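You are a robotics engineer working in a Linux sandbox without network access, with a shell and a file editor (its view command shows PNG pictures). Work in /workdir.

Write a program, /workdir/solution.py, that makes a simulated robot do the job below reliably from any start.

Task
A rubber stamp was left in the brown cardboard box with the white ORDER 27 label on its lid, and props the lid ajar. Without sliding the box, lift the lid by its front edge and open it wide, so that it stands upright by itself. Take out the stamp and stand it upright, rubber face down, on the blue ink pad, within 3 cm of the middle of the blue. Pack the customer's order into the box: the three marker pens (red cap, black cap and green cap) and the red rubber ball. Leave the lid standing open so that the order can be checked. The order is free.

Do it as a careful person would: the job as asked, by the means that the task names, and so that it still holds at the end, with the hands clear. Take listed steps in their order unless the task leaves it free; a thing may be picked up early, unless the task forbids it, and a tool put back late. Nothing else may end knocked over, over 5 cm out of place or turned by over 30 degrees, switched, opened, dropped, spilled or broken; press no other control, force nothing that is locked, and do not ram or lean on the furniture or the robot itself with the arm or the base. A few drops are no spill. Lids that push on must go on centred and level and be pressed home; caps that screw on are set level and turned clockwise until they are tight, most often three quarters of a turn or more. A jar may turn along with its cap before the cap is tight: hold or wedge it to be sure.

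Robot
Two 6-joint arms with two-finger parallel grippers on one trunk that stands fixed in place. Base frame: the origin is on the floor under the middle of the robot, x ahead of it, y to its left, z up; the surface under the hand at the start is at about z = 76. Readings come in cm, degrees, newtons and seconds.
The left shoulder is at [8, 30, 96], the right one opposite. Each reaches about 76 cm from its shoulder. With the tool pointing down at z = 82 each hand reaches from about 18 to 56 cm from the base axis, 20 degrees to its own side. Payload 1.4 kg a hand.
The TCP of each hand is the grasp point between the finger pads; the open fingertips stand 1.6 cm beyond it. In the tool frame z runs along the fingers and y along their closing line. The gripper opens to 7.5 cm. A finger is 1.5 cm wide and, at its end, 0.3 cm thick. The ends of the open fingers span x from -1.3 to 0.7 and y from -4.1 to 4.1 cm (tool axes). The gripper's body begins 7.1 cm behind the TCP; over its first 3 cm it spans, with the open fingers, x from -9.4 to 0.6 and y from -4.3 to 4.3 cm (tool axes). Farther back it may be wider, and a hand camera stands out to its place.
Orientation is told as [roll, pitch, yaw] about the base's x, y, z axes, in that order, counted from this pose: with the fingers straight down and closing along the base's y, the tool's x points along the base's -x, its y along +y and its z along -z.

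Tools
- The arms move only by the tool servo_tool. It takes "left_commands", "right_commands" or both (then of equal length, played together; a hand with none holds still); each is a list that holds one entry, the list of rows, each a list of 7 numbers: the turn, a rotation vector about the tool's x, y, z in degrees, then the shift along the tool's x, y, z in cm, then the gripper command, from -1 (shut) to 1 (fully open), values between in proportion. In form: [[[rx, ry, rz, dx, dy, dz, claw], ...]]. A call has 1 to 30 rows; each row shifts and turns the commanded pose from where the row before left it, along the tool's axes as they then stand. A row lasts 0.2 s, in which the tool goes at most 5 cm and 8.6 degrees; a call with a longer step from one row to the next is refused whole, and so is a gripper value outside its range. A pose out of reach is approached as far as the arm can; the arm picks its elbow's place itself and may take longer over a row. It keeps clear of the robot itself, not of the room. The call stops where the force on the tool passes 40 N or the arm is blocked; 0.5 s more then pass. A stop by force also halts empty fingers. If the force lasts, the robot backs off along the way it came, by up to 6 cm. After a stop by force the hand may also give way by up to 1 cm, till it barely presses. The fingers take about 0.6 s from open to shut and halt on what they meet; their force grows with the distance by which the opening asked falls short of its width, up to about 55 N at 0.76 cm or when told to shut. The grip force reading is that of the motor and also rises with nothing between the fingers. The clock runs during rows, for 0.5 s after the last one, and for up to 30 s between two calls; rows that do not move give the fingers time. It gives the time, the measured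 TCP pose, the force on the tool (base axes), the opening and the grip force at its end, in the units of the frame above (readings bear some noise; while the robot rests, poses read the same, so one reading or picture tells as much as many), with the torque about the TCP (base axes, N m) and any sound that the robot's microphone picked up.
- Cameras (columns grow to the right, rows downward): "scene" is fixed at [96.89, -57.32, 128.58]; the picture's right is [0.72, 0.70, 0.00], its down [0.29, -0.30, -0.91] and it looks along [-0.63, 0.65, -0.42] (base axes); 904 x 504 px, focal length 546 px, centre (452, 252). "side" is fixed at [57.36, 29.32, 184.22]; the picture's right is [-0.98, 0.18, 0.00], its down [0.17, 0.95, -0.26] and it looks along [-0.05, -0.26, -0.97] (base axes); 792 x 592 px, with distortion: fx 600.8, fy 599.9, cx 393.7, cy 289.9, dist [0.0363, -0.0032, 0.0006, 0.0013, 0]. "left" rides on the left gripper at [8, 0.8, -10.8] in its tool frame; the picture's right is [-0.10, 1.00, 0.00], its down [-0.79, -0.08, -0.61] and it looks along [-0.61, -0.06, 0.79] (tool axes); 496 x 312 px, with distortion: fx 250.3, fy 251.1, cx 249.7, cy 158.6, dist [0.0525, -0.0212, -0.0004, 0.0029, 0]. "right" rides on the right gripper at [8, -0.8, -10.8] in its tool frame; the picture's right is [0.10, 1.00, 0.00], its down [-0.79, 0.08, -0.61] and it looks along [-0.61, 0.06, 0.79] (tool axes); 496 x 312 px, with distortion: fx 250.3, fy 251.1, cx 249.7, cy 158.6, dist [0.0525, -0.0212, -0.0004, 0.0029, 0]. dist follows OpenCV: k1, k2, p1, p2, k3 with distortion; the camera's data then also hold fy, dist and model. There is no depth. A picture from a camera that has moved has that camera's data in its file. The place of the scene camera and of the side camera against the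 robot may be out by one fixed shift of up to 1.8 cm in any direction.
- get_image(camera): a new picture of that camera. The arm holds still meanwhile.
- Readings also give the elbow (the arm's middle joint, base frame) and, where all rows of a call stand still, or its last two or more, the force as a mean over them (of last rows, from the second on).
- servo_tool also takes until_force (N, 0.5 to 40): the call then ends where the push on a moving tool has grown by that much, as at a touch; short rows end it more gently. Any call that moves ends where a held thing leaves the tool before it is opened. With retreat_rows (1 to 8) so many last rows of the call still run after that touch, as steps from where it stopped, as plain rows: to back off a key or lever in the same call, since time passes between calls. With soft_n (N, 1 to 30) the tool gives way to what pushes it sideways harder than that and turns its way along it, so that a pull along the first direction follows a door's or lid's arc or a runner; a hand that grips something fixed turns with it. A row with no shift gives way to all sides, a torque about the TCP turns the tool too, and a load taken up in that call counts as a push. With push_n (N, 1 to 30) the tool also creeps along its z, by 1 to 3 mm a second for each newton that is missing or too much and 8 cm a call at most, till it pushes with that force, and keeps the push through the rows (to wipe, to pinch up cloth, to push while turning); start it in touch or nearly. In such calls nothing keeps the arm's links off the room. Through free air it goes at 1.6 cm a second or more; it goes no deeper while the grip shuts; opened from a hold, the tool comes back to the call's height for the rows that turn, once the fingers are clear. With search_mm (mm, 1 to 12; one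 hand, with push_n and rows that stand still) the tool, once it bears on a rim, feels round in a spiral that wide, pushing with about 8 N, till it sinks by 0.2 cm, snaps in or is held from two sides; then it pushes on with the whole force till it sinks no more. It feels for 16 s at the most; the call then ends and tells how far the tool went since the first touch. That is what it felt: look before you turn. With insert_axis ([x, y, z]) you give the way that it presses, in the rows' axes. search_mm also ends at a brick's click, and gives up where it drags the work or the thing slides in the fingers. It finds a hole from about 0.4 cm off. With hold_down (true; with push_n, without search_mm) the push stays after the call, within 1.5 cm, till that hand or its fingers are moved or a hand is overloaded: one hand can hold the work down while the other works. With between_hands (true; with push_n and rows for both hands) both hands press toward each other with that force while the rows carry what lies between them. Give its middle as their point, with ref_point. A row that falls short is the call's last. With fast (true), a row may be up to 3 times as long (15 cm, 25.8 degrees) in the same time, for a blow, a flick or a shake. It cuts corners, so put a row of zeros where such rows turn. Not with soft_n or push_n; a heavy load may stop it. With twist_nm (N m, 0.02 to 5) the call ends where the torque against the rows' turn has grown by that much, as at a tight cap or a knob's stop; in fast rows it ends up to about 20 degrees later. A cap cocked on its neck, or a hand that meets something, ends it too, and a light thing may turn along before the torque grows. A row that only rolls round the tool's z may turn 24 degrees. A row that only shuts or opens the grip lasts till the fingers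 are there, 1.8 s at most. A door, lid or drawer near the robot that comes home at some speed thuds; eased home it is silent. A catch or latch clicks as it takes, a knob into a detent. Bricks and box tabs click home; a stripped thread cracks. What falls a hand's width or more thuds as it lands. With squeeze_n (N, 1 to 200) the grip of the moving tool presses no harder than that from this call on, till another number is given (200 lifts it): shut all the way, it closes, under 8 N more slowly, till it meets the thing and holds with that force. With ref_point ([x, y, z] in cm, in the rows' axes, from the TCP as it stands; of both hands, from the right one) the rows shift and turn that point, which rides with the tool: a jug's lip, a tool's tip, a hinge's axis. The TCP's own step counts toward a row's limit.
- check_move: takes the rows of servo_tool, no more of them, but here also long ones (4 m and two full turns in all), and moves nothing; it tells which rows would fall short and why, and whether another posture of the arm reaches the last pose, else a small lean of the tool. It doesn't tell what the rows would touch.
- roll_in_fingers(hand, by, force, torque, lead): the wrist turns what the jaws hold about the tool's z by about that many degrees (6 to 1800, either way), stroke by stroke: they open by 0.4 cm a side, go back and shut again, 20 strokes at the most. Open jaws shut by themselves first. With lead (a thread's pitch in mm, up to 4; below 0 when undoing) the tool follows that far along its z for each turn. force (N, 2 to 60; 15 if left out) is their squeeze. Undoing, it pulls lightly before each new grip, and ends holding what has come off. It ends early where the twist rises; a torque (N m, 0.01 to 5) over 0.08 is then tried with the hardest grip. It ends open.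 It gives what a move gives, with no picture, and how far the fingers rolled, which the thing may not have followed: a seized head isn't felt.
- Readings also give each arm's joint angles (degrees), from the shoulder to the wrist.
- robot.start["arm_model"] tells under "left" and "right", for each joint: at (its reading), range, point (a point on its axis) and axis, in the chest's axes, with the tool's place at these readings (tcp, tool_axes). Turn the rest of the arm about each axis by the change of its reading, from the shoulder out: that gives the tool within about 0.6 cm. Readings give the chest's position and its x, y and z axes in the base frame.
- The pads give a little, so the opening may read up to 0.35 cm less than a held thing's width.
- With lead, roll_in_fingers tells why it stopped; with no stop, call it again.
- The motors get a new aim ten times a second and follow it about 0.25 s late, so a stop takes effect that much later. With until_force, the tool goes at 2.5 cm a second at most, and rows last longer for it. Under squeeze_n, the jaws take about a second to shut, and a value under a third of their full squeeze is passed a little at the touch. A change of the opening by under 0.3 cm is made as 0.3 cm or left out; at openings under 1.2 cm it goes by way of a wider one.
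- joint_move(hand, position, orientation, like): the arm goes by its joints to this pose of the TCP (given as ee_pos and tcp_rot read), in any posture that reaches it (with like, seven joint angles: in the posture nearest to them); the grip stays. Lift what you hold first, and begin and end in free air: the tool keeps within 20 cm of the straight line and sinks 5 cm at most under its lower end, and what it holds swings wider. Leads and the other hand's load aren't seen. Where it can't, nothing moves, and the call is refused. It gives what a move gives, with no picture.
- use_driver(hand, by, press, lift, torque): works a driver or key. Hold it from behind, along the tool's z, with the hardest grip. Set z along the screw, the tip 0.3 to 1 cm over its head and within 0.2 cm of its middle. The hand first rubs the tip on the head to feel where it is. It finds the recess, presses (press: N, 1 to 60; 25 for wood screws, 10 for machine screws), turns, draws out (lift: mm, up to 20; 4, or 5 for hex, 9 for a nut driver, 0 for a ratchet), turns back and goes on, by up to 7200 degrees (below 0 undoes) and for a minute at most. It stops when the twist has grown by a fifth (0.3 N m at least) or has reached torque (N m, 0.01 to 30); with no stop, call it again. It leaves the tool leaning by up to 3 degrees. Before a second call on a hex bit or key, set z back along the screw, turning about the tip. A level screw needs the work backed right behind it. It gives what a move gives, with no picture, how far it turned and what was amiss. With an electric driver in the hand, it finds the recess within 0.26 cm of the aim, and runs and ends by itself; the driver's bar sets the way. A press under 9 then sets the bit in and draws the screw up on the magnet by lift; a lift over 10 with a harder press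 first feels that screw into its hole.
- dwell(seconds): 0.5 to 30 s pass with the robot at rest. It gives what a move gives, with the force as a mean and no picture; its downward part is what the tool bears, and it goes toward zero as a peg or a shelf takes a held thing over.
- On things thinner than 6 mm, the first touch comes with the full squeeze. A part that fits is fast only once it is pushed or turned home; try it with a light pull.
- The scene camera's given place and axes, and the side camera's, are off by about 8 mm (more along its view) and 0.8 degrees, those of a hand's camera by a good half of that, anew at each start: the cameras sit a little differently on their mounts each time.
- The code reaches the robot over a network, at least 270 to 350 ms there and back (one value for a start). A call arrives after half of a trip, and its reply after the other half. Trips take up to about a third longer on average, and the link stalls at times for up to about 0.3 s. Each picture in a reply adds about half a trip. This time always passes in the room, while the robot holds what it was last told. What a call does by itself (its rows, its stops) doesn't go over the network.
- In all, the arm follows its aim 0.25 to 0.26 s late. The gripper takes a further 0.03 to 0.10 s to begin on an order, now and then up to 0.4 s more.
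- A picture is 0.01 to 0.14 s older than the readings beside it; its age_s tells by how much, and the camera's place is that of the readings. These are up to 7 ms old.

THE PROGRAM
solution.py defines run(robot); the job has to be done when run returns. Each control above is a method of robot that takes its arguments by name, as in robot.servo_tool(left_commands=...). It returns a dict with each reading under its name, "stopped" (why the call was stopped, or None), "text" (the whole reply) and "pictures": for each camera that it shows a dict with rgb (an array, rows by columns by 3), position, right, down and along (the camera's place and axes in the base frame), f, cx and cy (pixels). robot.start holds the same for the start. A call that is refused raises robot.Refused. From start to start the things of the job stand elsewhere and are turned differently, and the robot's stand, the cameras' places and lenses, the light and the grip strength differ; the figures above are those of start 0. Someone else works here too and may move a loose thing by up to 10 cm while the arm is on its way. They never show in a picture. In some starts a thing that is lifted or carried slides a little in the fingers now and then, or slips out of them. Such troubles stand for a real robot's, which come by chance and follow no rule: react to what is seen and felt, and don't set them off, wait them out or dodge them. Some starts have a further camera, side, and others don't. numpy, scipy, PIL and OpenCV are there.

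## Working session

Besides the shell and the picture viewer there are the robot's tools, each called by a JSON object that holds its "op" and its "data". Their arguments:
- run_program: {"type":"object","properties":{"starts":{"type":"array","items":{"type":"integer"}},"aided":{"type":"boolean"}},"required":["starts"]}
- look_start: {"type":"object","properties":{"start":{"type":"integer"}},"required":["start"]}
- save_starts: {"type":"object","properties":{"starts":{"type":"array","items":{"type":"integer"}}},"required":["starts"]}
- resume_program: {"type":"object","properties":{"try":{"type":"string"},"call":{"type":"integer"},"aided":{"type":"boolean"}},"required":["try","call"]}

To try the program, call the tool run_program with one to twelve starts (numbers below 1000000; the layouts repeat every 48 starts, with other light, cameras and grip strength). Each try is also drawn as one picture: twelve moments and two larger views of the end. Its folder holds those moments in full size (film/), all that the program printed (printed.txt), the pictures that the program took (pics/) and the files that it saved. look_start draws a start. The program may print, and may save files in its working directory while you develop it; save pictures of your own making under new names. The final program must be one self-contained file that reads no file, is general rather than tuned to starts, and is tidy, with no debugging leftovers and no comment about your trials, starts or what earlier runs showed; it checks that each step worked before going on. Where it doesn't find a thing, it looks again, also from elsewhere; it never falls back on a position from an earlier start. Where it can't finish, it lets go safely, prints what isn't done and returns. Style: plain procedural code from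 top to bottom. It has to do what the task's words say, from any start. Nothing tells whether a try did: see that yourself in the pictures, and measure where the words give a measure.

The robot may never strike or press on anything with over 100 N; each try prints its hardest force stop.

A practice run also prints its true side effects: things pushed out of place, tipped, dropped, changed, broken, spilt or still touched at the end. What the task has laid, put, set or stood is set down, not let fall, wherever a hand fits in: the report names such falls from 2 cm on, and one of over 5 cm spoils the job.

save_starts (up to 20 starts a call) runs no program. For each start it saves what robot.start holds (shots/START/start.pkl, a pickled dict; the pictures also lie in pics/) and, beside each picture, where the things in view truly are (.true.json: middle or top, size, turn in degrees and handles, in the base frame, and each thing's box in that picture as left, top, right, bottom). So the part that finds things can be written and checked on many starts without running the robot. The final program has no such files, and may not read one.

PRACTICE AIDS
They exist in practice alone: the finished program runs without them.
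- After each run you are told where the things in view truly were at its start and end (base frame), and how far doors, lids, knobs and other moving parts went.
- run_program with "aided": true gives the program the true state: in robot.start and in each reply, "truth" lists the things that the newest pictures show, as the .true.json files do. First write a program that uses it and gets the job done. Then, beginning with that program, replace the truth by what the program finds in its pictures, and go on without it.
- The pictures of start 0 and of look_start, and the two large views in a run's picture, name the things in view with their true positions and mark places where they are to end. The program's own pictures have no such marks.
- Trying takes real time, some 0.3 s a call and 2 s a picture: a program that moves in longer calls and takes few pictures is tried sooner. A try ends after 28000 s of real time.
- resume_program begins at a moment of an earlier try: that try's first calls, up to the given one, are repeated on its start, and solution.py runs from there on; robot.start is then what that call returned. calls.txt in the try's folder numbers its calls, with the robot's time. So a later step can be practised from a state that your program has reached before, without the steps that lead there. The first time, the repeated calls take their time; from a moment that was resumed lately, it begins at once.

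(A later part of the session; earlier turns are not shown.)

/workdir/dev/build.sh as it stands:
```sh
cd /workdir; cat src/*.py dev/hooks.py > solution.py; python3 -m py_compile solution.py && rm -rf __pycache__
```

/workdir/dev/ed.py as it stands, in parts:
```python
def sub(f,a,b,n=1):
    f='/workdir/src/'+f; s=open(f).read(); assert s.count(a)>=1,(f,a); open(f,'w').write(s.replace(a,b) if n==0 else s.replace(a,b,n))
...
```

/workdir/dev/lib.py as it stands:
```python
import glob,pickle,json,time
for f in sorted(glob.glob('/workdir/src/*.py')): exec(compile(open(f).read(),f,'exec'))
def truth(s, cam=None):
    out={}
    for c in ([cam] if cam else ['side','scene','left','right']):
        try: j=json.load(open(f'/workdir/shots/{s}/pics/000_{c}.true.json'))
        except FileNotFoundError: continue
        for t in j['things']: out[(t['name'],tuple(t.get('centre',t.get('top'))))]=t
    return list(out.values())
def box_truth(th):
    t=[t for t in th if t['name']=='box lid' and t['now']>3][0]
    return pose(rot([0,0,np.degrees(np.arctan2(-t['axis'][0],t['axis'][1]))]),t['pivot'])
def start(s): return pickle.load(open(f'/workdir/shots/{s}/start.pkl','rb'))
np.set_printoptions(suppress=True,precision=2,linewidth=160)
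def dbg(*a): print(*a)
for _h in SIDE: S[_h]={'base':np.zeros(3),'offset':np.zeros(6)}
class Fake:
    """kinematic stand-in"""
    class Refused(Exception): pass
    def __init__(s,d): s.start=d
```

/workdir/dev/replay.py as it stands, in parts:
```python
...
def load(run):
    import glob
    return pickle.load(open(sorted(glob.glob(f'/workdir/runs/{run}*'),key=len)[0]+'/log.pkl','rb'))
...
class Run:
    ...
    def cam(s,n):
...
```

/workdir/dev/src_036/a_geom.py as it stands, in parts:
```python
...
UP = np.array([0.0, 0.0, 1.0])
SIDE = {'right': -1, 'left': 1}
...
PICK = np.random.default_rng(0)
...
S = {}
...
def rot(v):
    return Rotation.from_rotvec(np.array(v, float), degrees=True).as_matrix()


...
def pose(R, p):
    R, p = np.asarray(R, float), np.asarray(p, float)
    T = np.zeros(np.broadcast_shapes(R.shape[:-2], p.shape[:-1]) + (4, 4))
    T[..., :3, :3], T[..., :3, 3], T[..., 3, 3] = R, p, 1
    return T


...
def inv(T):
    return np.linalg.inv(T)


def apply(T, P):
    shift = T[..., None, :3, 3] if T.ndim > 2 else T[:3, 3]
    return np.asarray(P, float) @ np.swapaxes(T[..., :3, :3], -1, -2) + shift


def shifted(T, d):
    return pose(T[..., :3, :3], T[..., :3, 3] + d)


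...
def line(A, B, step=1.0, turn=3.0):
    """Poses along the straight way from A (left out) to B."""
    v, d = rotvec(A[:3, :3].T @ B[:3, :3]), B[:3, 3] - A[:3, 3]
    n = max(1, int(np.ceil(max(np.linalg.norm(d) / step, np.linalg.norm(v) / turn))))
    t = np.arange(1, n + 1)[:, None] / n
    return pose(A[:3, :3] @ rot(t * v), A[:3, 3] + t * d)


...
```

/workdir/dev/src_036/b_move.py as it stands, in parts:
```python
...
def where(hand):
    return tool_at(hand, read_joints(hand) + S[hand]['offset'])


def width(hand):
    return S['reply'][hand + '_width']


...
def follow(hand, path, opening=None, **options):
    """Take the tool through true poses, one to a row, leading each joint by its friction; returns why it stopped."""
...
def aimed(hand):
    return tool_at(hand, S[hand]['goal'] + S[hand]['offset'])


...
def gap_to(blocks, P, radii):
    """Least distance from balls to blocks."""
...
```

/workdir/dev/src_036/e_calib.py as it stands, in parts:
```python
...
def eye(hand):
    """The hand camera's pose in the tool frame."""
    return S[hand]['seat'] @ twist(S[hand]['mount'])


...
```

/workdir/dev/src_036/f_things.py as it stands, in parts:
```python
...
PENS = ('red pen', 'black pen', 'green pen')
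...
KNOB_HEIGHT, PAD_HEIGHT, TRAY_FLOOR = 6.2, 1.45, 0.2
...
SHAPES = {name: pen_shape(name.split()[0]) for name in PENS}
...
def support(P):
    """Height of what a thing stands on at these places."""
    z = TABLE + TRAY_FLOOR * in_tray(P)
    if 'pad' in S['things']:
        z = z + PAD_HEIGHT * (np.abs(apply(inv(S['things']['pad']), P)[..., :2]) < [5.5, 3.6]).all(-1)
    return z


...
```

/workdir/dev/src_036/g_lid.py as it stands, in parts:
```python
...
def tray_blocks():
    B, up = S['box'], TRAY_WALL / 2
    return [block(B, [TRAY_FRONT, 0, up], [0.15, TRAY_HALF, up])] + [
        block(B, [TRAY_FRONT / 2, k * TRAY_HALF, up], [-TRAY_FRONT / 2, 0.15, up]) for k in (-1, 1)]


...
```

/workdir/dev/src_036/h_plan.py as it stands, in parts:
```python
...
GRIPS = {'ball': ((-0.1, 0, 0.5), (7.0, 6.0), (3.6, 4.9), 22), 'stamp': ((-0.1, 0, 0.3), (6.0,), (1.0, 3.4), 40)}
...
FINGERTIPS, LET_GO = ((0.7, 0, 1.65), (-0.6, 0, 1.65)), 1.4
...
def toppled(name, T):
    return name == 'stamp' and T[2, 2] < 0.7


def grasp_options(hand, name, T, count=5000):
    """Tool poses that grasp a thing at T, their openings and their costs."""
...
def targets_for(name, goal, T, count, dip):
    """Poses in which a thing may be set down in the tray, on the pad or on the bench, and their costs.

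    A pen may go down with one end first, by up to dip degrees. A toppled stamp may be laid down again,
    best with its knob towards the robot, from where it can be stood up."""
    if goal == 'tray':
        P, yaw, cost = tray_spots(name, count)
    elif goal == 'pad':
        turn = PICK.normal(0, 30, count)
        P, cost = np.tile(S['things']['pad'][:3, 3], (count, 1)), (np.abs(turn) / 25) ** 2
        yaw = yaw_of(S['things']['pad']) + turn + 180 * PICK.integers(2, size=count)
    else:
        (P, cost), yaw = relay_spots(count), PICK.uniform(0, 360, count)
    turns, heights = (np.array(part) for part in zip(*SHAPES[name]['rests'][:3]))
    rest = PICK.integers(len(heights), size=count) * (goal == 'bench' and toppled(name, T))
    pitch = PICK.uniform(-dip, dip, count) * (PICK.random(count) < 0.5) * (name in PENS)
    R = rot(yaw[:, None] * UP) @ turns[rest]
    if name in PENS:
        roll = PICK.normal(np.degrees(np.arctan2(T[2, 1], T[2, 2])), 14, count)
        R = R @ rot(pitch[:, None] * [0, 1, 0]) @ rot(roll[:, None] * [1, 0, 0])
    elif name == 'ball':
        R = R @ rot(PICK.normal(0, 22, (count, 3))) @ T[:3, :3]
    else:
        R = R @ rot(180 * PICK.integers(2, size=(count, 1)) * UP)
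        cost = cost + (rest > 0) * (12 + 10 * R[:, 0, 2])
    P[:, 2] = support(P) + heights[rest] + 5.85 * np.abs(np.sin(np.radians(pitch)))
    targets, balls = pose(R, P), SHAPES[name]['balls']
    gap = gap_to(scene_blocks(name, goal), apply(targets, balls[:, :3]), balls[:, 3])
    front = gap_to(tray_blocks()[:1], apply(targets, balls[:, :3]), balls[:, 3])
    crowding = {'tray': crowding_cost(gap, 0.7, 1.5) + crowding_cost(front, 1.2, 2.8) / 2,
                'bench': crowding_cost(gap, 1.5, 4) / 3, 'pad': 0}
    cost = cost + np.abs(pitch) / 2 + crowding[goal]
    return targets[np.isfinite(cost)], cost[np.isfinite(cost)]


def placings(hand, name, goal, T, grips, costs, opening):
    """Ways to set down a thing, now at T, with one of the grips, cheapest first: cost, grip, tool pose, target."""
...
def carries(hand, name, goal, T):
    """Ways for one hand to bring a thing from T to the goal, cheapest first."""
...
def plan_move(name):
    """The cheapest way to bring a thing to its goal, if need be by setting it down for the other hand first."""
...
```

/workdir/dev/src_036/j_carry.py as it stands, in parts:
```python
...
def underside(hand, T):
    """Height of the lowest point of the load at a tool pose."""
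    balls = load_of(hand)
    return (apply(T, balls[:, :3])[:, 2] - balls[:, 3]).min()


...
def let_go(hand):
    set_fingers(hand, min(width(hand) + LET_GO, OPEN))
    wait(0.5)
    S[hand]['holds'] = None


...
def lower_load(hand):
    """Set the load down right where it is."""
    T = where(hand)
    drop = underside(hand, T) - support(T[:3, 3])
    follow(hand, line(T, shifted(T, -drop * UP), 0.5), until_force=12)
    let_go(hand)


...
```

View /workdir/dev/m.png

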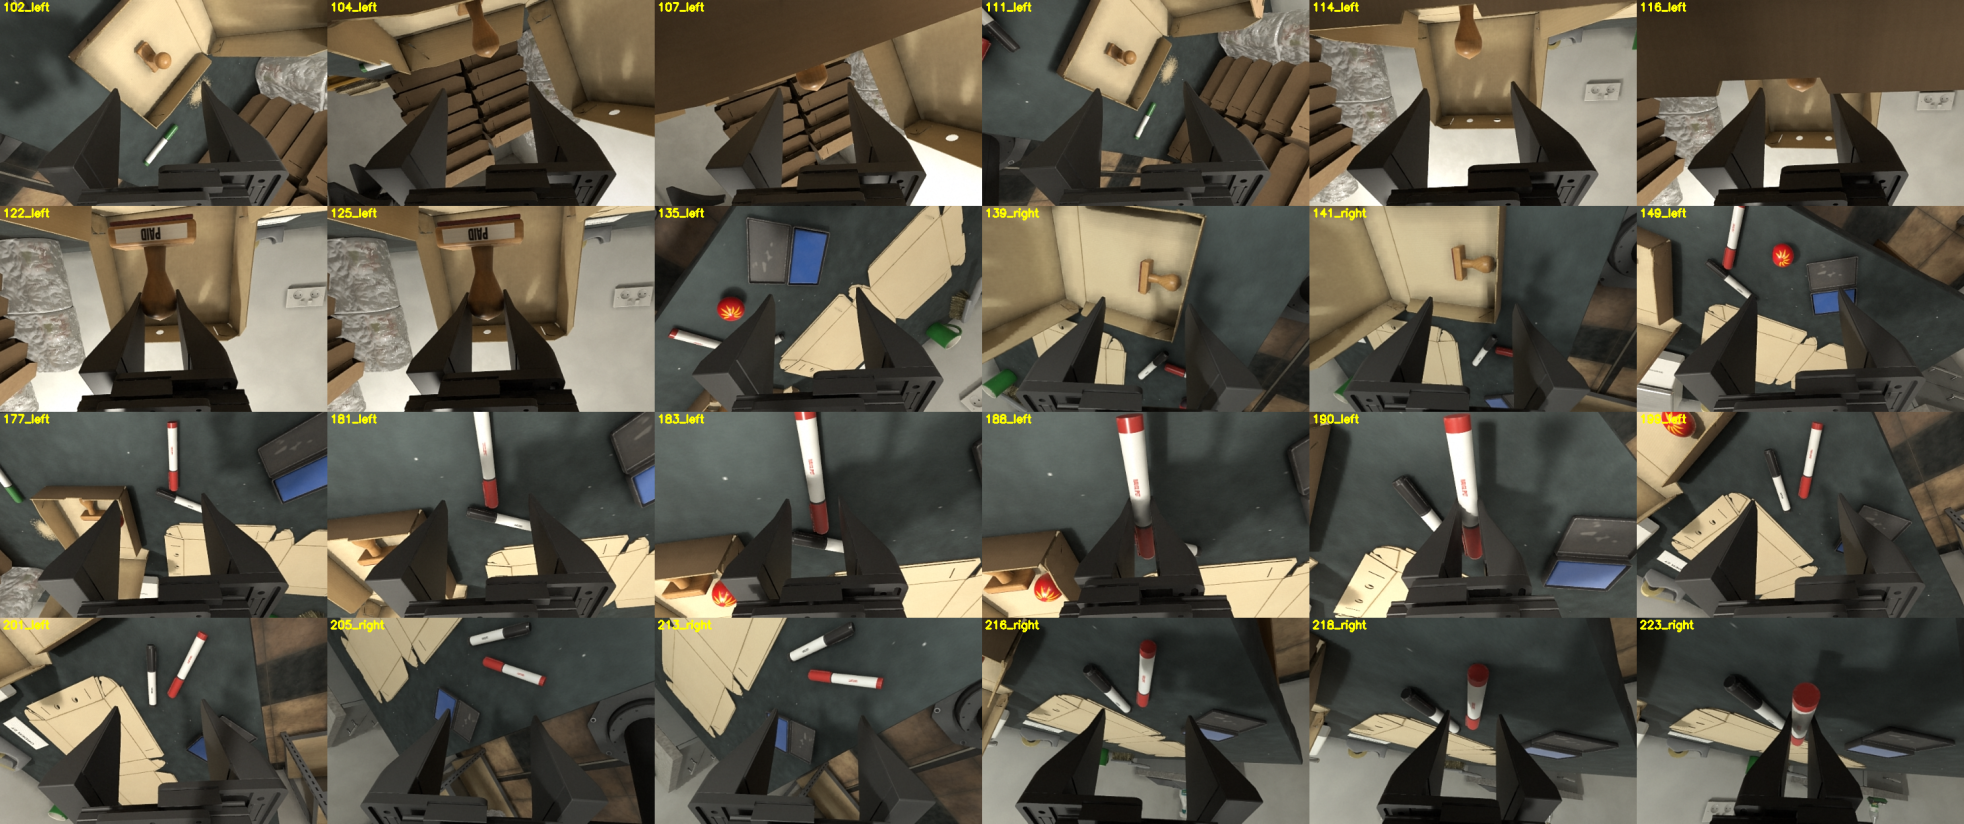

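```bash
cd /workdir && grep -n -A28 "^def follow(" src/b_move.py; grep -n -A14 "^def glide(" src/b_move.py; grep -n -A12 "^def rebase(" src/b_move.py;  grep -h "plan stamp" runs/0[23]*/out.txt | awk '{print $5,$6,int($NF/10)*10}' | sort | uniq -c; grep -l states.pkl dev/t*.py | tail -3; grep -n "'rests'\|rests" src/f_things.py | head -8
```

```text
42:def follow(hand, path, opening=None, **options):
43-    """Take the tool through true poses, one to a row, leading each joint by its friction; returns why it stopped."""
44-    arm = S[hand]
45-    if opening is not None:
46-        arm['opening'] = opening
47-    claw = float(np.clip(2 * arm['opening'] / OPEN - 1, -1, 1))
48-    steps, lean, last, aim = [], arm['lean'], arm['goal'], tool_at(hand, arm['aim'])
49-    for q in joints(hand, np.asarray(path)) - arm['offset']:
50-        lean, last = np.clip(lean + (q - last) / 0.2, -1, 1), q
51-        for T in line(aim, tool_at(hand, q + FRICTION_LAG * lean), 4.5, 8.0):
52-            steps.append(([float(v) for v in untwist(inv(aim) @ T)] + [claw], joints(hand, T), lean, q))
53-            aim = T
54-    for first in range(0, len(steps), 30):
55-        chunk = steps[first:first + 30]
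56-        S['reply'] = call('servo_tool', **{hand + '_commands': [[s[0] for s in chunk]]}, **options)
57-        _, arm['aim'], arm['lean'], arm['goal'] = chunk[-1]
58-        miss = untwist(inv(tool_at(hand, arm['goal'])) @ read_tool(S['reply'], hand))
59-        short = 'out of reach' in S['reply']['text']
60-        if S['reply']['stopped'] or max(np.linalg.norm(miss[3:]), np.linalg.norm(miss[:3]) / 2) > (2.5 if short else 5):
61-            rebase(hand, 0.0)
62-            return S['reply']['stopped'] or 'fell short'
63-    if short:
64-        rebase(hand)
65-    return None
66-
67-
68-def eased(A, B, step, turn):
69-    """The straight way from A to B with a gentle start and end."""
70-    n = len(line(A, B, step / 1.5, turn / 1.5))
80:def glide(hand, goal, step=1.2, **options):
81-    """Move the tool in a straight line, as nearly as the joints allow."""
82-    path, offset = eased(aimed(hand), goal, step, 4.0), S[hand]['offset']
83-    within = tool_at(hand, np.clip(joints(hand, path) - offset, JOINT_LOW - [0, 0, 6, 0, 0, 0], JOINT_HIGH) + offset)
84-    if np.linalg.norm((within - path)[:, :3, 3], axis=1).max() > 1.2:
85-        raise Trouble('a pose is out of reach of the %s arm' % hand)
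86-    return follow(hand, within, **options)
87-
88-
89-def settle(hand, goal, within, tries):
90-    """Correct what friction has left until the tool is at the goal; within may differ between the base's axes."""
91-    for _ in range(tries):
92-        T = where(hand)
93-        if np.linalg.norm((T - goal)[:3, 3] / within) < 1 and np.linalg.norm(untwist(inv(goal) @ T)[:3]) < 2:
94-            break
33:def rebase(hand, lean=None):
34-    """Take up the commanded pose afresh from the readings."""
35-    arm = S[hand]
36-    if lean is not None:
37-        arm['lean'] = np.full(6, lean)
38-    arm['goal'] = read_joints(hand)
39-    arm['aim'] = arm['goal'] + FRICTION_LAG * arm['lean']
40-
41-
42-def follow(hand, path, opening=None, **options):
43-    """Take the tool through true poses, one to a row, leading each joint by its friction; returns why it stopped."""
44-    arm = S[hand]
45-    if opening is not None:
      1 left bench 0
      4 left bench 30
      1 left bench 40
      3 left pad 0
      2 left pad 10
     10 left pad 20
      6 left pad 30
      5 left pad 40
      7 left pad 50
     40 left pad 60
      2 right bench 20
      3 right bench 30
      2 right bench 40
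      1 right bench 50
      1 right pad 20
      1 right pad 30
      2 right pad 40
     10 right pad 60
dev/t32.py
dev/t33.py
48:def make_shape(outline, spots, balls=(), rests=(), yaws=(0,), plain=1.0):
51:            'balls': np.array(balls, float), 'rests': rests, 'yaws': np.array(yaws, float), 'plain': plain}
80:    rests = [(np.eye(3), KNOB_HEIGHT)] + [(rot(turn), 1.52) for turn in lying]
81:    return make_shape(outline, spots, balls, rests, range(0, 360, 15))
260:    """The pose of a thing that rests within reach of the centre, or None.
271:    for R, height in shape['rests'] if len(grid) else ():
```

```bash
cd /workdir && cat dev/t33.py | head -40; sed -n 70,82p src/f_things.py; sed -n 68,79p src/b_move.py; grep -n "def support" -A8 src/*.py
```

```text
# wide search for the black pen in the first survey pictures of logged runs
exec(open('/workdir/dev/replay.py').read())
import sys,glob
def dbg(*a): S['v']=a[3:]
runs=[d.split('/')[-2] for d in sorted(glob.glob('/workdir/runs/*/states.pkl'))]
runs=[r for r in runs if r>='018' and not r.startswith('022')][int(sys.argv[1])::2]
for run in runs:
    R=Run(run); hook=[int(l.split()[0][1:]) for l in open(R.dir+'/out.txt') if '] hook' in l][0]
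    ns=[n for n in sorted(R.states) if n<=hook and R.pics[n][1] not in SIDE]
    o=[]
    for cam in ('side','scene'):
        m=[n for n in ns if R.pics[n][1]==cam]
        if not m: continue
        c=R.cam(m[-1]); S['box']=pickle.loads(R.states[[n for n in sorted(R.states) if n>hook][0]])['box']; S['things']={}; S['empty']={}
        for i in range(2):
            t=time.time(); S['v']=''; T=find(c,'black pen',apply(S['box'],[-15,10,0]),60,.65)
            o.append(cam+':'+('-' if T is None else 'ok' if np.linalg.norm((inv(S['box'])@T)[:2,3]-[-19.7,24])<2.5 else 'WRONG %s %s'%((inv(S['box'])@T)[:2,3].round(0),S['v'][0][2]))+' %.1fs'%(time.time()-t))
    print(run,*o,flush=True)

    It can stand, lie on a side or an end of the block, or lean on the pad with the block or the knob."""
    outline = (round_edge('wood', UP, [(0, 1.53)], range(-22, 203, 22))
               + round_edge('wood', UP, [(-1.4, 1.2), (-2.3, 0.85), (-3.3, 0.7)])
               + brick_edges('wood', np.array([0, 0, -5.12]), np.array([3.0, 1.42, 0.72]), 1.1))
    spots = [('wood', [(0, 0, 0), (0.6, 0, 0), (-0.6, 0, 0), (0, 0.6, 0), (0, -0.6, 0), (0, 0, -1.5)]),
             ('wood or white', [(x, y, -4.6) for x in (-2.2, -1.2, 1.2, 2.2) for y in (-0.7, 0.7)])]
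    balls = [(0, 0, 0, 1.55), (0, 0, -1.5, 1.2), (0, 0, -3, 0.8)]
    balls += [(x, y, -5.3, 0.9) for x in (-2.2, -0.75, 0.75, 2.2) for y in (-0.6, 0.6)]
    lying = ([90, 0, 0], [0, 109, 0], [108, 0, 0], [73, 0, 0])
    rests = [(np.eye(3), KNOB_HEIGHT)] + [(rot(turn), 1.52) for turn in lying]
    return make_shape(outline, spots, balls, rests, range(0, 360, 15))

def eased(A, B, step, turn):
    """The straight way from A to B with a gentle start and end."""
    n = len(line(A, B, step / 1.5, turn / 1.5))
    t = (np.arange(1, n + 1) / n)[:, None]
    t = t * t * (3 - 2 * t)
    return pose(A[:3, :3] @ rot(t * rotvec(A[:3, :3].T @ B[:3, :3])), A[:3, 3] + t * (B[:3, 3] - A[:3, 3]))


def aimed(hand):
    return tool_at(hand, S[hand]['goal'] + S[hand]['offset'])


src/f_things.py:224:def support(P):
src/f_things.py-225-    """Height of what a thing stands on at these places."""
src/f_things.py-226-    z = TABLE + TRAY_FLOOR * in_tray(P)
src/f_things.py-227-    if 'pad' in S['things']:
src/f_things.py-228-        z = z + PAD_HEIGHT * (np.abs(apply(inv(S['things']['pad']), P)[..., :2]) < [5.5, 3.6]).all(-1)
src/f_things.py-229-    return z
src/f_things.py-230-
src/f_things.py-231-
src/f_things.py-232-def screens_for(cam, name=None):
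```

```bash
cd /workdir && cat > /tmp/e1.py <<'EOF'
exec(open('/workdir/dev/ed.py').read())
sub('h_plan.py','''    A pen may go down with one end first, by up to dip degrees. A toppled stamp may be laid down again,
    best with its knob towards the robot, from where it can be stood up."""''','''    A pen may go down with one end first, and if need be the stamp with one edge, by up to dip degrees.
    A toppled stamp may be laid down again, best with its knob towards the robot, from where it can be stood up."""''')
sub('h_plan.py','''(PICK.random(count) < 0.5) * (name in PENS)
''','''(PICK.random(count) < 0.5) * (name != 'ball') * (rest == 0)
''')
sub('h_plan.py','''        R = R @ rot(180 * PICK.integers(2, size=(count, 1)) * UP)
        cost = cost + (rest > 0) * (12 + 10 * R[:, 0, 2])
    P[:, 2] = support(P) + heights[rest] + 5.85 * np.abs(np.sin(np.radians(pitch)))
''','''        aslant = rot(pitch[:, None] * rot(PICK.uniform(0, 180, (count, 1)) * UP)[:, :, 0])
        R, P = aslant @ R @ rot(180 * PICK.integers(2, size=(count, 1)) * UP), P + KNOB_HEIGHT * aslant[:, :, 2]
        cost = cost + (rest > 0) * (12 + 10 * R[:, 0, 2]) + 1.5 * np.abs(pitch)
    P[:, 2] = support(P) + heights[rest] + (5.85 if name in PENS else 1.5) * np.abs(np.sin(np.radians(pitch)))
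''')
sub('j_carry.py','''    """Set the load down right where it is."""
    T = where(hand)
    drop = underside(hand, T) - support(T[:3, 3])
    follow(hand, line(T, shifted(T, -drop * UP), 0.5), until_force=12)
    let_go(hand)
''','''    """Set the load down right where it is. The joints' friction can feel like a touch, so go on while it sinks."""
    T = where(hand)
    low = shifted(T, (support(T[:3, 3]) - underside(hand, T)) * UP)
    for limit in (12, 16, 20, 24, 24, 24):
        height = where(hand)[2, 3]
        stopped = follow(hand, line(aimed(hand), low, 0.5), until_force=limit)
        if not stopped or where(hand)[2, 3] < low[2, 3] + 0.4 or (limit > 12 and height - where(hand)[2, 3] < 0.2):
            break
    let_go(hand)
''')
EOF
python3 /tmp/e1.py; cat dev/replay.py | head -30; cat > dev/t41.py <<'EOF'
import sys,glob,pickle,time
for f in sorted(glob.glob(sys.argv[1]+'/*.py')): exec(open(f).read())
def dbg(*a): pass
st=pickle.load(open('/workdir/runs/040_start263/states.pkl','rb'))
n=[n for n in sorted(st) if pickle.loads(st[n])['left']['holds']=='stamp'][0]
for turn in (-18,-15,-12,-9,-6,-3,0,3,6,9,12,15,18):
    S.clear(); S.update(pickle.loads(st[n])); arm=S['left']
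    tool,pivot=where('left'),pose(np.eye(3),GRIPS['stamp'][0])
    T=tool@pivot@pose(rot([0,turn,0]),[0,0,0])@inv(pivot)@inv(arm['grip']); arm['grip']=inv(T)@tool
    o=[]
    for place in ('pad','bench'):
        w=placings('left','stamp',place,T,arm['grip'][None],np.zeros(1),width('left')+LET_GO+0.2)
        o.append('%s: '%place+('-' if not w else 'cost %.1f tilt %.0f lean %.1f'%(w[0][0],np.degrees(np.arccos(-w[0][2][2,2])),np.degrees(np.arccos(min(w[0][3][2,2],1))))))
    print(turn,*o)
EOF
python3 dev/t41.py dev/src_036; echo; python3 dev/t41.py src
```

```text
"""Replay a logged run through the current code: servo calls are skipped, pictures come in order."""
exec(open('/workdir/dev/lib.py').read())
def load(run):
    import glob
    return pickle.load(open(sorted(glob.glob(f'/workdir/runs/{run}*'),key=len)[0]+'/log.pkl','rb'))
def cams_of(st,L):
    """(call number, name, picture, reply before)"""
    rep=st; out=[]
    for i,(n,k,o) in enumerate(L):
        if n=='get_image': out.append((i+1,k['camera'],o['pictures'][k['camera']],rep,o.get('truth')))
        elif 'left_ee_pos' in o: rep=o
    return out
def draw(cam,P,T=None,col=(0,255,0),im=None,s=1):
    if im is None: im=cv2.resize(cam['rgb'][:,:,::-1].clip(0,255).astype(np.uint8),None,fx=s,fy=s,interpolation=cv2.INTER_CUBIC)
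    for u in project(cam,P,T): cv2.circle(im,(int(round((u[0]+.5)*s-.5)),int(round((u[1]+.5)*s-.5))),1,col,-1)
    return im
def sheet(ims,cols,name='m',w=None):
    if w: ims=[cv2.resize(i,(w,int(w*i.shape[0]/i.shape[1])),interpolation=cv2.INTER_AREA) for i in ims]
    h=max(i.shape[0] for i in ims); w=max(i.shape[1] for i in ims); o=[]
    for i in ims:
        c=np.zeros((h,w,3),np.uint8); c[:i.shape[0],:i.shape[1]]=i; o.append(c)
    while len(o)%cols: o.append(o[0]*0)
    cv2.imwrite(f'/workdir/dev/{name}.png',np.vstack([np.hstack(o[i:i+cols]) for i in range(0,len(o),cols)]))
def label(im,t): cv2.putText(im,str(t),(3,14),0,.5,(0,255,255),1); return im
class Run:
    def __init__(s,run):
        import glob
        s.dir=sorted(glob.glob(f'/workdir/runs/{run}*'),key=len)[0]; s.st,s.L=pickle.load(open(s.dir+'/log.pkl','rb')); s.states=pickle.load(open(s.dir+'/states.pkl','rb'))
        s.pics={c[0]:c for c in cams_of(s.st,s.L)}; s.start=int(s.dir.split('start')[-1]); s.lens={h:camera(s.st['pictures'][h]) for h in SIDE}
    def cam(s,n):
Traceback (most recent call last):
  File "/workdir/dev/t41.py", line 8, in <module>
    tool,pivot=where('left'),pose(np.eye(3),GRIPS['stamp'][0])
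               ~~~~~^^^^^^^^
  File "<string>", line 26, in where
  File "<string>", line 22, in read_joints
KeyError: 'reply'
Traceback (most recent call last):
  File "/workdir/dev/t41.py", line 8, in <module>
    tool,pivot=where('left'),pose(np.eye(3),GRIPS['stamp'][0])
               ~~~~~^^^^^^^^
  File "<string>", line 26, in where
  File "<string>", line 22, in read_joints
KeyError: 'reply'
```

```bash
cd /workdir && sed -n 30,40p dev/replay.py; cat > dev/t41.py <<'EOF'
exec(open('/workdir/dev/replay.py').read())
import sys,glob,pickle,time
for f in sorted(glob.glob(sys.argv[1]+'/*.py')): exec(open(f).read())
def dbg(*a): pass
R=Run('040_start263'); st=R.states
n=[n for n in sorted(st) if pickle.loads(st[n])['left']['holds']=='stamp'][0]
for turn in (-18,-15,-12,-9,-6,-3,0,3,6,9,12,15,18):
    R.cam(n); S['reply']=R.pics[n][3]; arm=S['left']
    tool,pivot=where('left'),pose(np.eye(3),GRIPS['stamp'][0])
    T=tool@pivot@pose(rot([0,turn,0]),[0,0,0])@inv(pivot)@inv(arm['grip']); arm['grip']=inv(T)@tool
    o=[]
    for place in ('pad','bench'):
        w=placings('left','stamp',place,T,arm['grip'][None],np.zeros(1),width('left')+LET_GO+0.2)
        o.append('%s: '%place+('-' if not w else 'cost %.1f tilt %.0f lean %.1f'%(w[0][0],np.degrees(np.arccos(-w[0][2][2,2])),np.degrees(np.arccos(min(w[0][3][2,2],1))))))
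    print(turn,*o)
EOF
python3 dev/t41.py dev/src_036; echo; python3 dev/t41.py src
```

```text
    def cam(s,n):
        S.clear(); S.update(pickle.loads(s.states[n])); _,name,pic,rep,s.truth=s.pics[n]; S['reply']=rep
        for h in SIDE: S[h]['lens']=s.lens[h]
        S.setdefault('brush',.5); S['misses']=dict.fromkeys(SHAPES,0)
        if 'casts' not in S:
            if not hasattr(s,'casts'):
                s.casts=S['casts']={}
                if S['box'] is None: S['box']=pickle.loads(s.states[sorted(s.states)[16]])['box']
                keep=dict(S); S.update(pickle.loads(s.states[sorted(s.states)[16]])); [S[h].update(lens=s.lens[h]) for h in SIDE]
                for m in sorted(s.states)[:16]:
                    c=seen_through(*s.pics[m][1:3]); note_cast(c,c['T'],S['box'])
-18 pad: cost 3.3 tilt 50 lean 0.0 bench: cost 8.6 tilt 50 lean 0.0
-15 pad: cost 3.4 tilt 53 lean 0.0 bench: cost 9.0 tilt 53 lean 0.0
-12 pad: cost 3.6 tilt 56 lean 0.0 bench: cost 8.8 tilt 56 lean 0.0
-9 pad: cost 3.7 tilt 59 lean 0.0 bench: cost 8.9 tilt 59 lean 0.0
-6 pad: cost 3.8 tilt 62 lean 0.0 bench: cost 9.6 tilt 62 lean 0.0
-3 pad: cost 4.0 tilt 65 lean 0.0 bench: cost 9.6 tilt 65 lean 0.0
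0 pad: cost 4.1 tilt 68 lean 0.0 bench: cost 12.4 tilt 68 lean 0.0
3 pad: cost 4.7 tilt 71 lean 0.0 bench: -
6 pad: cost 7.4 tilt 74 lean 0.0 bench: -
9 pad: - bench: -
12 pad: - bench: -
15 pad: - bench: -
18 pad: - bench: -

-18 pad: cost 3.3 tilt 50 lean 0.0 bench: cost 8.6 tilt 50 lean 0.0
-15 pad: cost 3.4 tilt 53 lean 0.0 bench: cost 8.4 tilt 53 lean 0.0
-12 pad: cost 3.6 tilt 56 lean 0.0 bench: cost 8.9 tilt 56 lean 0.0
-9 pad: cost 3.7 tilt 59 lean 0.0 bench: cost 9.6 tilt 59 lean 0.0
-6 pad: cost 3.8 tilt 62 lean 0.0 bench: cost 9.5 tilt 62 lean 0.0
-3 pad: cost 4.0 tilt 65 lean 0.0 bench: cost 10.0 tilt 65 lean 0.0
0 pad: cost 4.1 tilt 68 lean 0.0 bench: cost 13.1 tilt 68 lean 0.0
3 pad: cost 4.7 tilt 71 lean 0.0 bench: cost 22.2 tilt 68 lean 3.9
6 pad: cost 7.4 tilt 74 lean 0.0 bench: cost 25.8 tilt 69 lean 5.5
9 pad: cost 12.4 tilt 75 lean 1.9 bench: cost 32.7 tilt 68 lean 9.3
12 pad: cost 17.8 tilt 75 lean 4.7 bench: -
15 pad: cost 23.3 tilt 76 lean 7.1 bench: -
18 pad: cost 29.1 tilt 76 lean 10.0 bench: -
```

```bash
cd /workdir && cat > dev/t42.py <<'EOF'
exec(open('/workdir/dev/replay.py').read())
import sys,glob,pickle,time
for f in sorted(glob.glob(sys.argv[1]+'/*.py')): exec(open(f).read())
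def dbg(*a): pass
R=Run('040_start263'); st=R.states
n=[n for n in sorted(st) if pickle.loads(st[n])['left']['holds']=='stamp'][0]
n=[m for m in sorted(st) if m<=63][-1]
rng=np.random.default_rng(int(sys.argv[2]))
for k in range(14):
    R.cam(n); B=S['box']; turn,h=SHAPES['stamp']['rests'][1 if k%4 else 2]
    while True:
        x,y,yaw=rng.uniform(-21,-9),rng.uniform(-7,7),rng.uniform(0,360)
        T=B@pose(rot(yaw*UP)@turn,[x,y,TRAY_FLOOR+h]); b=SHAPES['stamp']['balls']
        if gap_to(tray_blocks(),apply(T,b[:,:3]),b[:,3])>0.1: break
    S['things']['stamp']=T; o=[]; t=time.time()
    for step in range(7):
        try: p=plan_move('stamp')
        except Trouble as e:
            T=S['things']['stamp']; o.append('FAIL(grasps %s, bench %s)'%([len(grasp_options(h,'stamp',T)) for h in SIDE],[len(carries(h,'stamp','bench',T)) for h in SIDE])); break
        o.append('%s>%s%s %.0f'%(p['hand'][0],p['goal'],'*' if toppled('stamp',p['target']) else '',p['cost']))
        if p['goal']=='pad': break
        S['things']['stamp']=p['target']
    print('%.0f %.0f knob %.0f'%(x,y,np.degrees(np.arctan2(T[1,2],T[0,2]))),*o,'%.0fs'%(time.time()-t),flush=True)
EOF
export OMP_NUM_THREADS=1 OPENBLAS_NUM_THREADS=1; python3 dev/t42.py src 0 > /tmp/a0 & python3 dev/t42.py src 1 > /tmp/a1; wait; cat /tmp/a0 /tmp/a1
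```

```text
-13 -3 knob 15 r>bench* 43 l>pad 9 6s
-14 3 knob 106 l>pad 19 2s
-19 5 knob 105 FAIL(grasps [0, 0], bench [0, 0]) 1s
-17 -1 knob -80 r>bench 29 l>pad 2 3s
-20 2 knob -127 FAIL(grasps [0, 0], bench [0, 0]) 1s
-14 -2 knob -91 r>bench 27 l>pad 3 4s
-9 3 knob 144 FAIL(grasps [0, 0], bench [0, 0]) 1s
-13 -2 knob -41 r>bench* 51 l>pad 11 15s
-12 0 knob 112 r>bench* 67 l>pad 19 8s
-14 -2 knob 51 r>bench* 40 l>pad 10 18s
-10 -4 knob 134 FAIL(grasps [0, 0], bench [0, 0]) 1s
-20 5 knob -167 FAIL(grasps [7, 0], bench [0, 0]) 3s
-17 -5 knob 162 r>bench* 28 l>pad 8 6s
-11 -4 knob -71 FAIL(grasps [2, 0], bench [0, 0]) 1s
-15 6 knob 52 r>bench* 50 l>pad 9 4s
-10 -3 knob 62 r>bench* 69 l>pad 23 13s
-11 -1 knob 108 FAIL(grasps [1, 0], bench [0, 0]) 0s
-21 4 knob 104 FAIL(grasps [0, 0], bench [0, 0]) 2s
-17 4 knob 109 FAIL(grasps [2, 0], bench [0, 0]) 3s
-19 -3 knob -180 r>bench 24 l>pad 2 7s
-18 -0 knob -97 r>bench 27 l>pad 2 5s
-9 3 knob 105 FAIL(grasps [0, 0], bench [0, 0]) 0s
-15 -5 knob -135 FAIL(grasps [10, 0], bench [0, 0]) 2s
-12 2 knob -120 FAIL(grasps [0, 0], bench [0, 0]) 1s
-20 2 knob -143 FAIL(grasps [1, 0], bench [0, 0]) 2s
-14 -3 knob -148 r>bench* 37 l>pad 9 3s
-15 0 knob -89 r>bench* 50 l>bench* 47 l>pad 18 5s
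-19 4 knob 156 FAIL(grasps [24, 0], bench [0, 0]) 3s
```

```bash
cd /workdir && sh dev/build.sh && cat >> solution.py <<'EOF'


_placings, _targets_for, _lower_load, _follow, FORCED = placings, targets_for, lower_load, follow, {}


def placings(hand, name, goal, *a):
    if S[hand]['holds'] in ('stamp', 'ball', 'green pen') and not FORCED.get(name):
        return []
    return _placings(hand, name, goal, *a)


def follow(hand, path, opening=None, **options):
    out = _follow(hand, path, opening, **options)
    if 'until_force' in options and S[hand]['holds']:
        print('lowering', options, str(out)[:50], 'left to go %.2f' % (where(hand)[2, 3] - path[-1][2, 3]))
    return out


def lower_load(hand):
    FORCED[S[hand]['holds']] = True
    _lower_load(hand)


def targets_for(name, goal, T, count, dip):
    t, c = _targets_for(name, goal, T, count, dip)
    if name == 'stamp' and goal == 'pad' and dip:
        k = t[:, 2, 2] < np.cos(np.radians(8.5))
        return t[k], c[k]
    return t, c
EOF
```

```text
(no output)
```

{"op": "run_program", "data": {"starts": [263,270,276]}}

```text
start 263: the program ran to its end; ended at 2779 s after 950 calls; force stops 0; side effects: none; picture: runs/041_start263/film.png
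truly, at the start (base frame, cm): box lid middle [65.3, -10.0, 82.3], turned to 7.7 degrees (shut 0.0, open 98.0); ink pad top [51.3, 38.1, 77.4], turned 124.0 degrees; marker pen middle [47.0, 12.0, 76.9], turned 0.0 degrees; marker pen middle [57.0, 14.0, 76.9], turned -115.0 degrees; marker pen middle [51.0, -30.0, 76.9], turned 0.0 degrees; rubber ball middle [45.4, 22.1, 78.2], turned 39.0 degrees; ink pad middle [48.3, 36.1, 76.8], turned 124.0 degrees; lid right flap middle [67.8, 25.9, 76.1], turned to 0.0 degrees (shut 73.0, open 0.0); lid right flap middle [68.3, 25.4, 76.3], turned to 0.0 degrees (shut 73.0, open 0.0); order box middle [64.9, -10.0, 78.9], turned 0.0 degrees; lid right back tab middle [68.1, 40.7, 76.1], turned to 0.0 degrees (shut 88.0, open 0.0); lid right back tab middle [68.4, 40.2, 76.3], turned to 0.0 degrees (shut 88.0, open 0.0); lid right corner tab middle [67.7, 12.3, 76.1], turned to 0.0 degrees (shut 85.0, open 0.0); lid right corner tab middle [68.3, 11.8, 76.3], turned to 0.0 degrees (shut 85.0, open 0.0); box lid middle [51.9, -64.4, 93.6], turned to -0.0 degrees (shut 0.0, open 98.0); takeaway box middle [51.6, -64.4, 91.8], turned 177.0 degrees
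truly, at the end (base frame, cm): box lid middle [82.0, -10.0, 87.9], turned to 93.5 degrees (shut 0.0, open 98.0); rubber stamp middle [51.7, 38.7, 81.3], turned -70.0 degrees; ink pad top [51.3, 38.1, 77.4], turned 124.0 degrees; marker pen middle [4.3, 22.2, 5.4], turned 160.0 degrees; order box tray top [64.9, -10.0, 76.2], turned 0.0 degrees; marker pen middle [60.2, -14.8, 77.1], turned 179.0 degrees; marker pen middle [61.0, -6.9, 77.2], turned 20.0 degrees; rubber ball middle [61.8, -3.6, 78.4], turned 36.0 degrees; ink pad middle [48.3, 36.1, 76.8], turned 124.0 degrees; box lid middle [51.9, -64.4, 93.6], turned to -0.0 degrees (shut 0.0, open 98.0); box lid middle [52.1, -65.3, 100.1], turned to -0.0 degrees (shut 0.0, open 98.0); takeaway box middle [51.6, -64.4, 91.8], turned 177.0 degrees; takeaway box middle [51.7, -65.3, 98.2], turned 176.0 degrees; takeaway box middle [51.3, -63.4, 111.1], turned 176.0 degrees; box lid middle [52.0, -65.3, 87.2], turned to -0.0 degrees (shut 0.0, open 98.0); box lid middle [51.8, -65.8, 106.5], turned to -0.0 degrees (shut 0.0, open 98.0)
truly, parts that move: box lid turns from 0 (shut) to 98 (open) degrees: 7.7 at the start, 7.7 to 93.8 on the way, 93.5 at the end; lid right flap turns from 73 (shut) to 0 (open) degrees: 0 at the start, 0 to 0 on the way, 0 at the end; lid right flap turns from 73 (shut) to 0 (open) degrees: 0 at the start, 0 to 0 on the way, 0 at the end; lid right back tab turns from 88 (shut) to 0 (open) degrees: 0 at the start, 0 to 0 on the way, 0 at the end; lid right back tab turns from 88 (shut) to 0 (open) degrees: 0 at the start, 0 to 0 on the way, 0 at the end; lid right corner tab turns from 85 (shut) to 0 (open) degrees: 0 at the start, 0 to 0 on the way, 0 at the end; lid right corner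 tab turns from 85 (shut) to 0 (open) degrees: 0 at the start, 0 to 0 on the way, 0 at the end; box lid turns from 0 (shut) to 98 (open) degrees: -0 at the start, -0 to -0 on the way, -0 at the end
Setback: no place to set down the stamp
Setback: no place to set down the stamp
lowering {'until_force': 12} stopped in row 1 (left hand): the force on the too left to go 5.99
lowering {'until_force': 16} None left to go 0.19
Setback: a move was stopped: stopped in row 11 (left hand): the held thing left the tool; the commanded pose is now the measured one
Setback: no place to set down the ball
Setback: no place to set down the ball
lowering {'until_force': 12} stopped in row 1 (right hand): the force on the to left to go 2.83
lowering {'until_force': 16} None left to go 0.25
Setback: no place to set down the green pen
Setback: no place to set down the green pen
lowering {'until_force': 12} None left to go 0.00
Setback: no way to bring the stamp to the pad
Setback: no way to bring the stamp to the pad
Setback: no way to bring the stamp to the pad
Setback: the fingers have missed the stamp
Setback: the red pen is not to be seen
Setback: the red pen is not to be seen
Setback: the red pen is not to be seen
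Setback: the red pen is not to be seen
Setback: the red pen is not to be seen
Setback: the red pen is not to be seen
Setback: the red pen is not to be seen
Not done: pack the red pen

start 270: the program ran to its end; ended at 938 s after 344 calls; force stops 0; side effects: none; picture: runs/041_start270/film.png
truly, at the start (base frame, cm): box lid middle [60.3, -10.0, 82.3], turned to 7.7 degrees (shut 0.0, open 98.0); ink pad top [51.3, 38.4, 77.4], turned -11.0 degrees; marker pen middle [42.0, 12.0, 76.9], turned 0.0 degrees; marker pen middle [52.0, 14.0, 76.9], turned -115.0 degrees; marker pen middle [46.0, -30.0, 76.9], turned 0.0 degrees; rubber ball middle [35.3, 23.2, 78.2], turned -99.0 degrees; ink pad middle [52.0, 42.0, 76.8], turned -11.0 degrees; lid right flap middle [62.8, 25.9, 76.1], turned to 0.0 degrees (shut 73.0, open 0.0); lid right flap middle [63.3, 25.4, 76.3], turned to 0.0 degrees (shut 73.0, open 0.0); lid right back tab middle [63.4, 40.2, 76.3], turned to 0.0 degrees (shut 88.0, open 0.0); lid right back tab middle [63.1, 40.7, 76.1], turned to 0.0 degrees (shut 88.0, open 0.0); order box middle [59.9, -10.0, 78.9], turned 0.0 degrees; lid right corner tab middle [62.7, 12.3, 76.1], turned to 0.0 degrees (shut 85.0, open 0.0); lid right corner tab middle [63.3, 11.8, 76.3], turned to 0.0 degrees (shut 85.0, open 0.0); box lid middle [46.9, -64.4, 93.6], turned to -0.0 degrees (shut 0.0, open 98.0); box lid middle [47.0, -65.3, 87.2], turned to -0.0 degrees (shut 0.0, open 98.0)
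truly, at the end (base frame, cm): box lid middle [77.6, -10.0, 87.6], turned to 96.4 degrees (shut 0.0, open 98.0); rubber stamp middle [52.1, 38.6, 81.3], turned -10.0 degrees; ink pad top [51.3, 38.4, 77.4], turned -11.0 degrees; marker pen middle [57.4, -11.2, 77.1], turned -2.0 degrees; order box tray top [60.0, -10.0, 76.2], turned 0.0 degrees; marker pen middle [57.7, -15.1, 77.1], turned -177.0 degrees; marker pen middle [58.3, -8.3, 77.1], turned 2.0 degrees; rubber ball middle [58.0, -4.6, 78.4], turned -126.0 degrees; ink pad middle [52.0, 42.0, 76.8], turned -11.0 degrees; box lid middle [46.9, -64.4, 93.6], turned to -0.0 degrees (shut 0.0, open 98.0); box lid middle [47.1, -65.3, 100.1], turned to -0.0 degrees (shut 0.0, open 98.0); takeaway box middle [46.3, -63.4, 111.1], turned 176.0 degrees; box lid middle [47.0, -65.3, 87.2], turned to -0.0 degrees (shut 0.0, open 98.0); box lid middle [46.6, -63.4, 112.9], turned to -0.0 degrees (shut 0.0, open 98.0); box lid middle [46.8, -65.8, 106.5], turned to -0.0 degrees (shut 0.0, open 98.0); takeaway box middle [46.5, -65.8, 104.6], turned 177.0 degrees
truly, parts that move: box lid turns from 0 (shut) to 98 (open) degrees: 7.7 at the start, 7.7 to 96.8 on the way, 96.4 at the end; lid right flap turns from 73 (shut) to 0 (open) degrees: 0 at the start, 0 to 0 on the way, 0 at the end; lid right flap turns from 73 (shut) to 0 (open) degrees: 0 at the start, 0 to 0 on the way, 0 at the end; lid right back tab turns from 88 (shut) to 0 (open) degrees: 0 at the start, 0 to 0 on the way, 0 at the end; lid right back tab turns from 88 (shut) to 0 (open) degrees: 0 at the start, 0 to 0 on the way, 0 at the end; lid right corner tab turns from 85 (shut) to 0 (open) degrees: 0 at the start, 0 to 0 on the way, 0 at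 the end; lid right corner tab turns from 85 (shut) to 0 (open) degrees: 0 at the start, 0 to 0 on the way, 0 at the end; box lid turns from 0 (shut) to 98 (open) degrees: -0 at the start, -0 to -0 on the way, -0 at the end
Setback: no place to set down the stamp
Setback: no place to set down the stamp
lowering {'until_force': 12} stopped in row 1 (left hand): the force on the too left to go 6.27
lowering {'until_force': 16} None left to go 0.20
Setback: no place to set down the ball
Setback: no place to set down the ball
lowering {'until_force': 12} None left to go 0.49
Setback: no place to set down the green pen
Setback: no place to set down the green pen
lowering {'until_force': 12} None left to go -0.07
The lid stands open, the stamp is on the pad and the order is packed.

start 276: the program ran to its end; ended at 797 s after 303 calls; force stops 0; side effects: none; picture: runs/041_start276/film.png
truly, at the start (base frame, cm): box lid middle [55.3, -5.0, 82.3], turned to 7.7 degrees (shut 0.0, open 98.0); ink pad top [45.8, 42.2, 77.4], turned 166.0 degrees; marker pen middle [37.0, 17.0, 76.9], turned 0.0 degrees; marker pen middle [47.0, 19.0, 76.9], turned -115.0 degrees; marker pen middle [41.0, -25.0, 76.9], turned 0.0 degrees; rubber ball middle [33.1, 33.2, 78.2], turned -163.0 degrees; ink pad middle [44.9, 38.7, 76.8], turned 166.0 degrees; lid right flap middle [57.8, 30.9, 76.1], turned to 0.0 degrees (shut 73.0, open 0.0); lid right flap middle [58.3, 30.4, 76.3], turned to 0.0 degrees (shut 73.0, open 0.0); lid right corner tab middle [57.7, 17.3, 76.1], turned to 0.0 degrees (shut 85.0, open 0.0); lid right corner tab middle [58.3, 16.8, 76.3], turned to 0.0 degrees (shut 85.0, open 0.0); lid right back tab middle [58.4, 45.2, 76.3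], turned to 0.0 degrees (shut 88.0, open 0.0); lid right back tab middle [58.1, 45.7, 76.1], turned to 0.0 degrees (shut 88.0, open 0.0); box lid middle [41.9, -59.4, 93.6], turned to -0.0 degrees (shut 0.0, open 98.0); box lid middle [42.0, -60.3, 87.2], turned to -0.0 degrees (shut 0.0, open 98.0); order box middle [54.9, -5.0, 78.9], turned 0.0 degrees
truly, at the end (base frame, cm): box lid middle [72.5, -5.0, 87.6], turned to 96.0 degrees (shut 0.0, open 98.0); rubber stamp middle [45.6, 41.9, 81.3], turned -12.0 degrees; ink pad top [45.8, 42.2, 77.4], turned 166.0 degrees; marker pen middle [51.8, -6.4, 77.1], turned 2.0 degrees; order box tray top [54.9, -5.0, 76.2], turned 0.0 degrees; marker pen middle [52.9, -9.8, 77.1], turned -178.0 degrees; marker pen middle [53.4, -3.2, 77.1], turned 1.0 degrees; rubber ball middle [50.4, 1.6, 78.4], turned 73.0 degrees; ink pad middle [44.9, 38.7, 76.8], turned 166.0 degrees; box lid middle [41.9, -59.4, 93.6], turned to -0.0 degrees (shut 0.0, open 98.0); box lid middle [42.1, -60.3, 100.1], turned to -0.0 degrees (shut 0.0, open 98.0); box lid middle [42.0, -60.3, 87.2], turned to -0.0 degrees (shut 0.0, open 98.0); box lid middle [41.8, -60.8, 106.5], turned to -0.0 degrees (shut 0.0, open 98.0); box lid middle [41.6, -58.4, 112.9], turned to -0.0 degrees (shut 0.0, open 98.0); takeaway box middle [41.4, -57.7, 117.5], turned 177.0 degrees; box lid middle [42.2, -59.6, 80.8], turned to -0.0 degrees (shut 0.0, open 98.0)
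truly, parts that move: box lid turns from 0 (shut) to 98 (open) degrees: 7.7 at the start, 7.7 to 96.9 on the way, 96 at the end; lid right flap turns from 73 (shut) to 0 (open) degrees: 0 at the start, 0 to 0 on the way, 0 at the end; lid right flap turns from 73 (shut) to 0 (open) degrees: 0 at the start, 0 to 0 on the way, 0 at the end; lid right corner tab turns from 85 (shut) to 0 (open) degrees: 0 at the start, 0 to 0 on the way, 0 at the end; lid right corner tab turns from 85 (shut) to 0 (open) degrees: 0 at the start, 0 to 0 on the way, 0 at the end; lid right back tab turns from 88 (shut) to 0 (open) degrees: 0 at the start, 0 to 0 on the way, 0 at the end; lid right back tab turns from 88 (shut) to 0 (open) degrees: 0 at the start, 0 to 0 on the way, 0 at the end; box lid turns from 0 (shut) to 98 (open) degrees: -0 at the start, -0 to -0 on the way, -0 at the end
Setback: no place to set down the stamp
Setback: no place to set down the stamp
lowering {'until_force': 12} stopped in row 4 (left hand): the force on the too left to go 5.76
lowering {'until_force': 16} None left to go 0.03
Setback: no place to set down the ball
Setback: no place to set down the ball
lowering {'until_force': 12} None left to go -0.13
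Setback: no place to set down the green pen
Setback: no place to set down the green pen
lowering {'until_force': 12} None left to go -0.05
The lid stands open, the stamp is on the pad and the order is packed.
```

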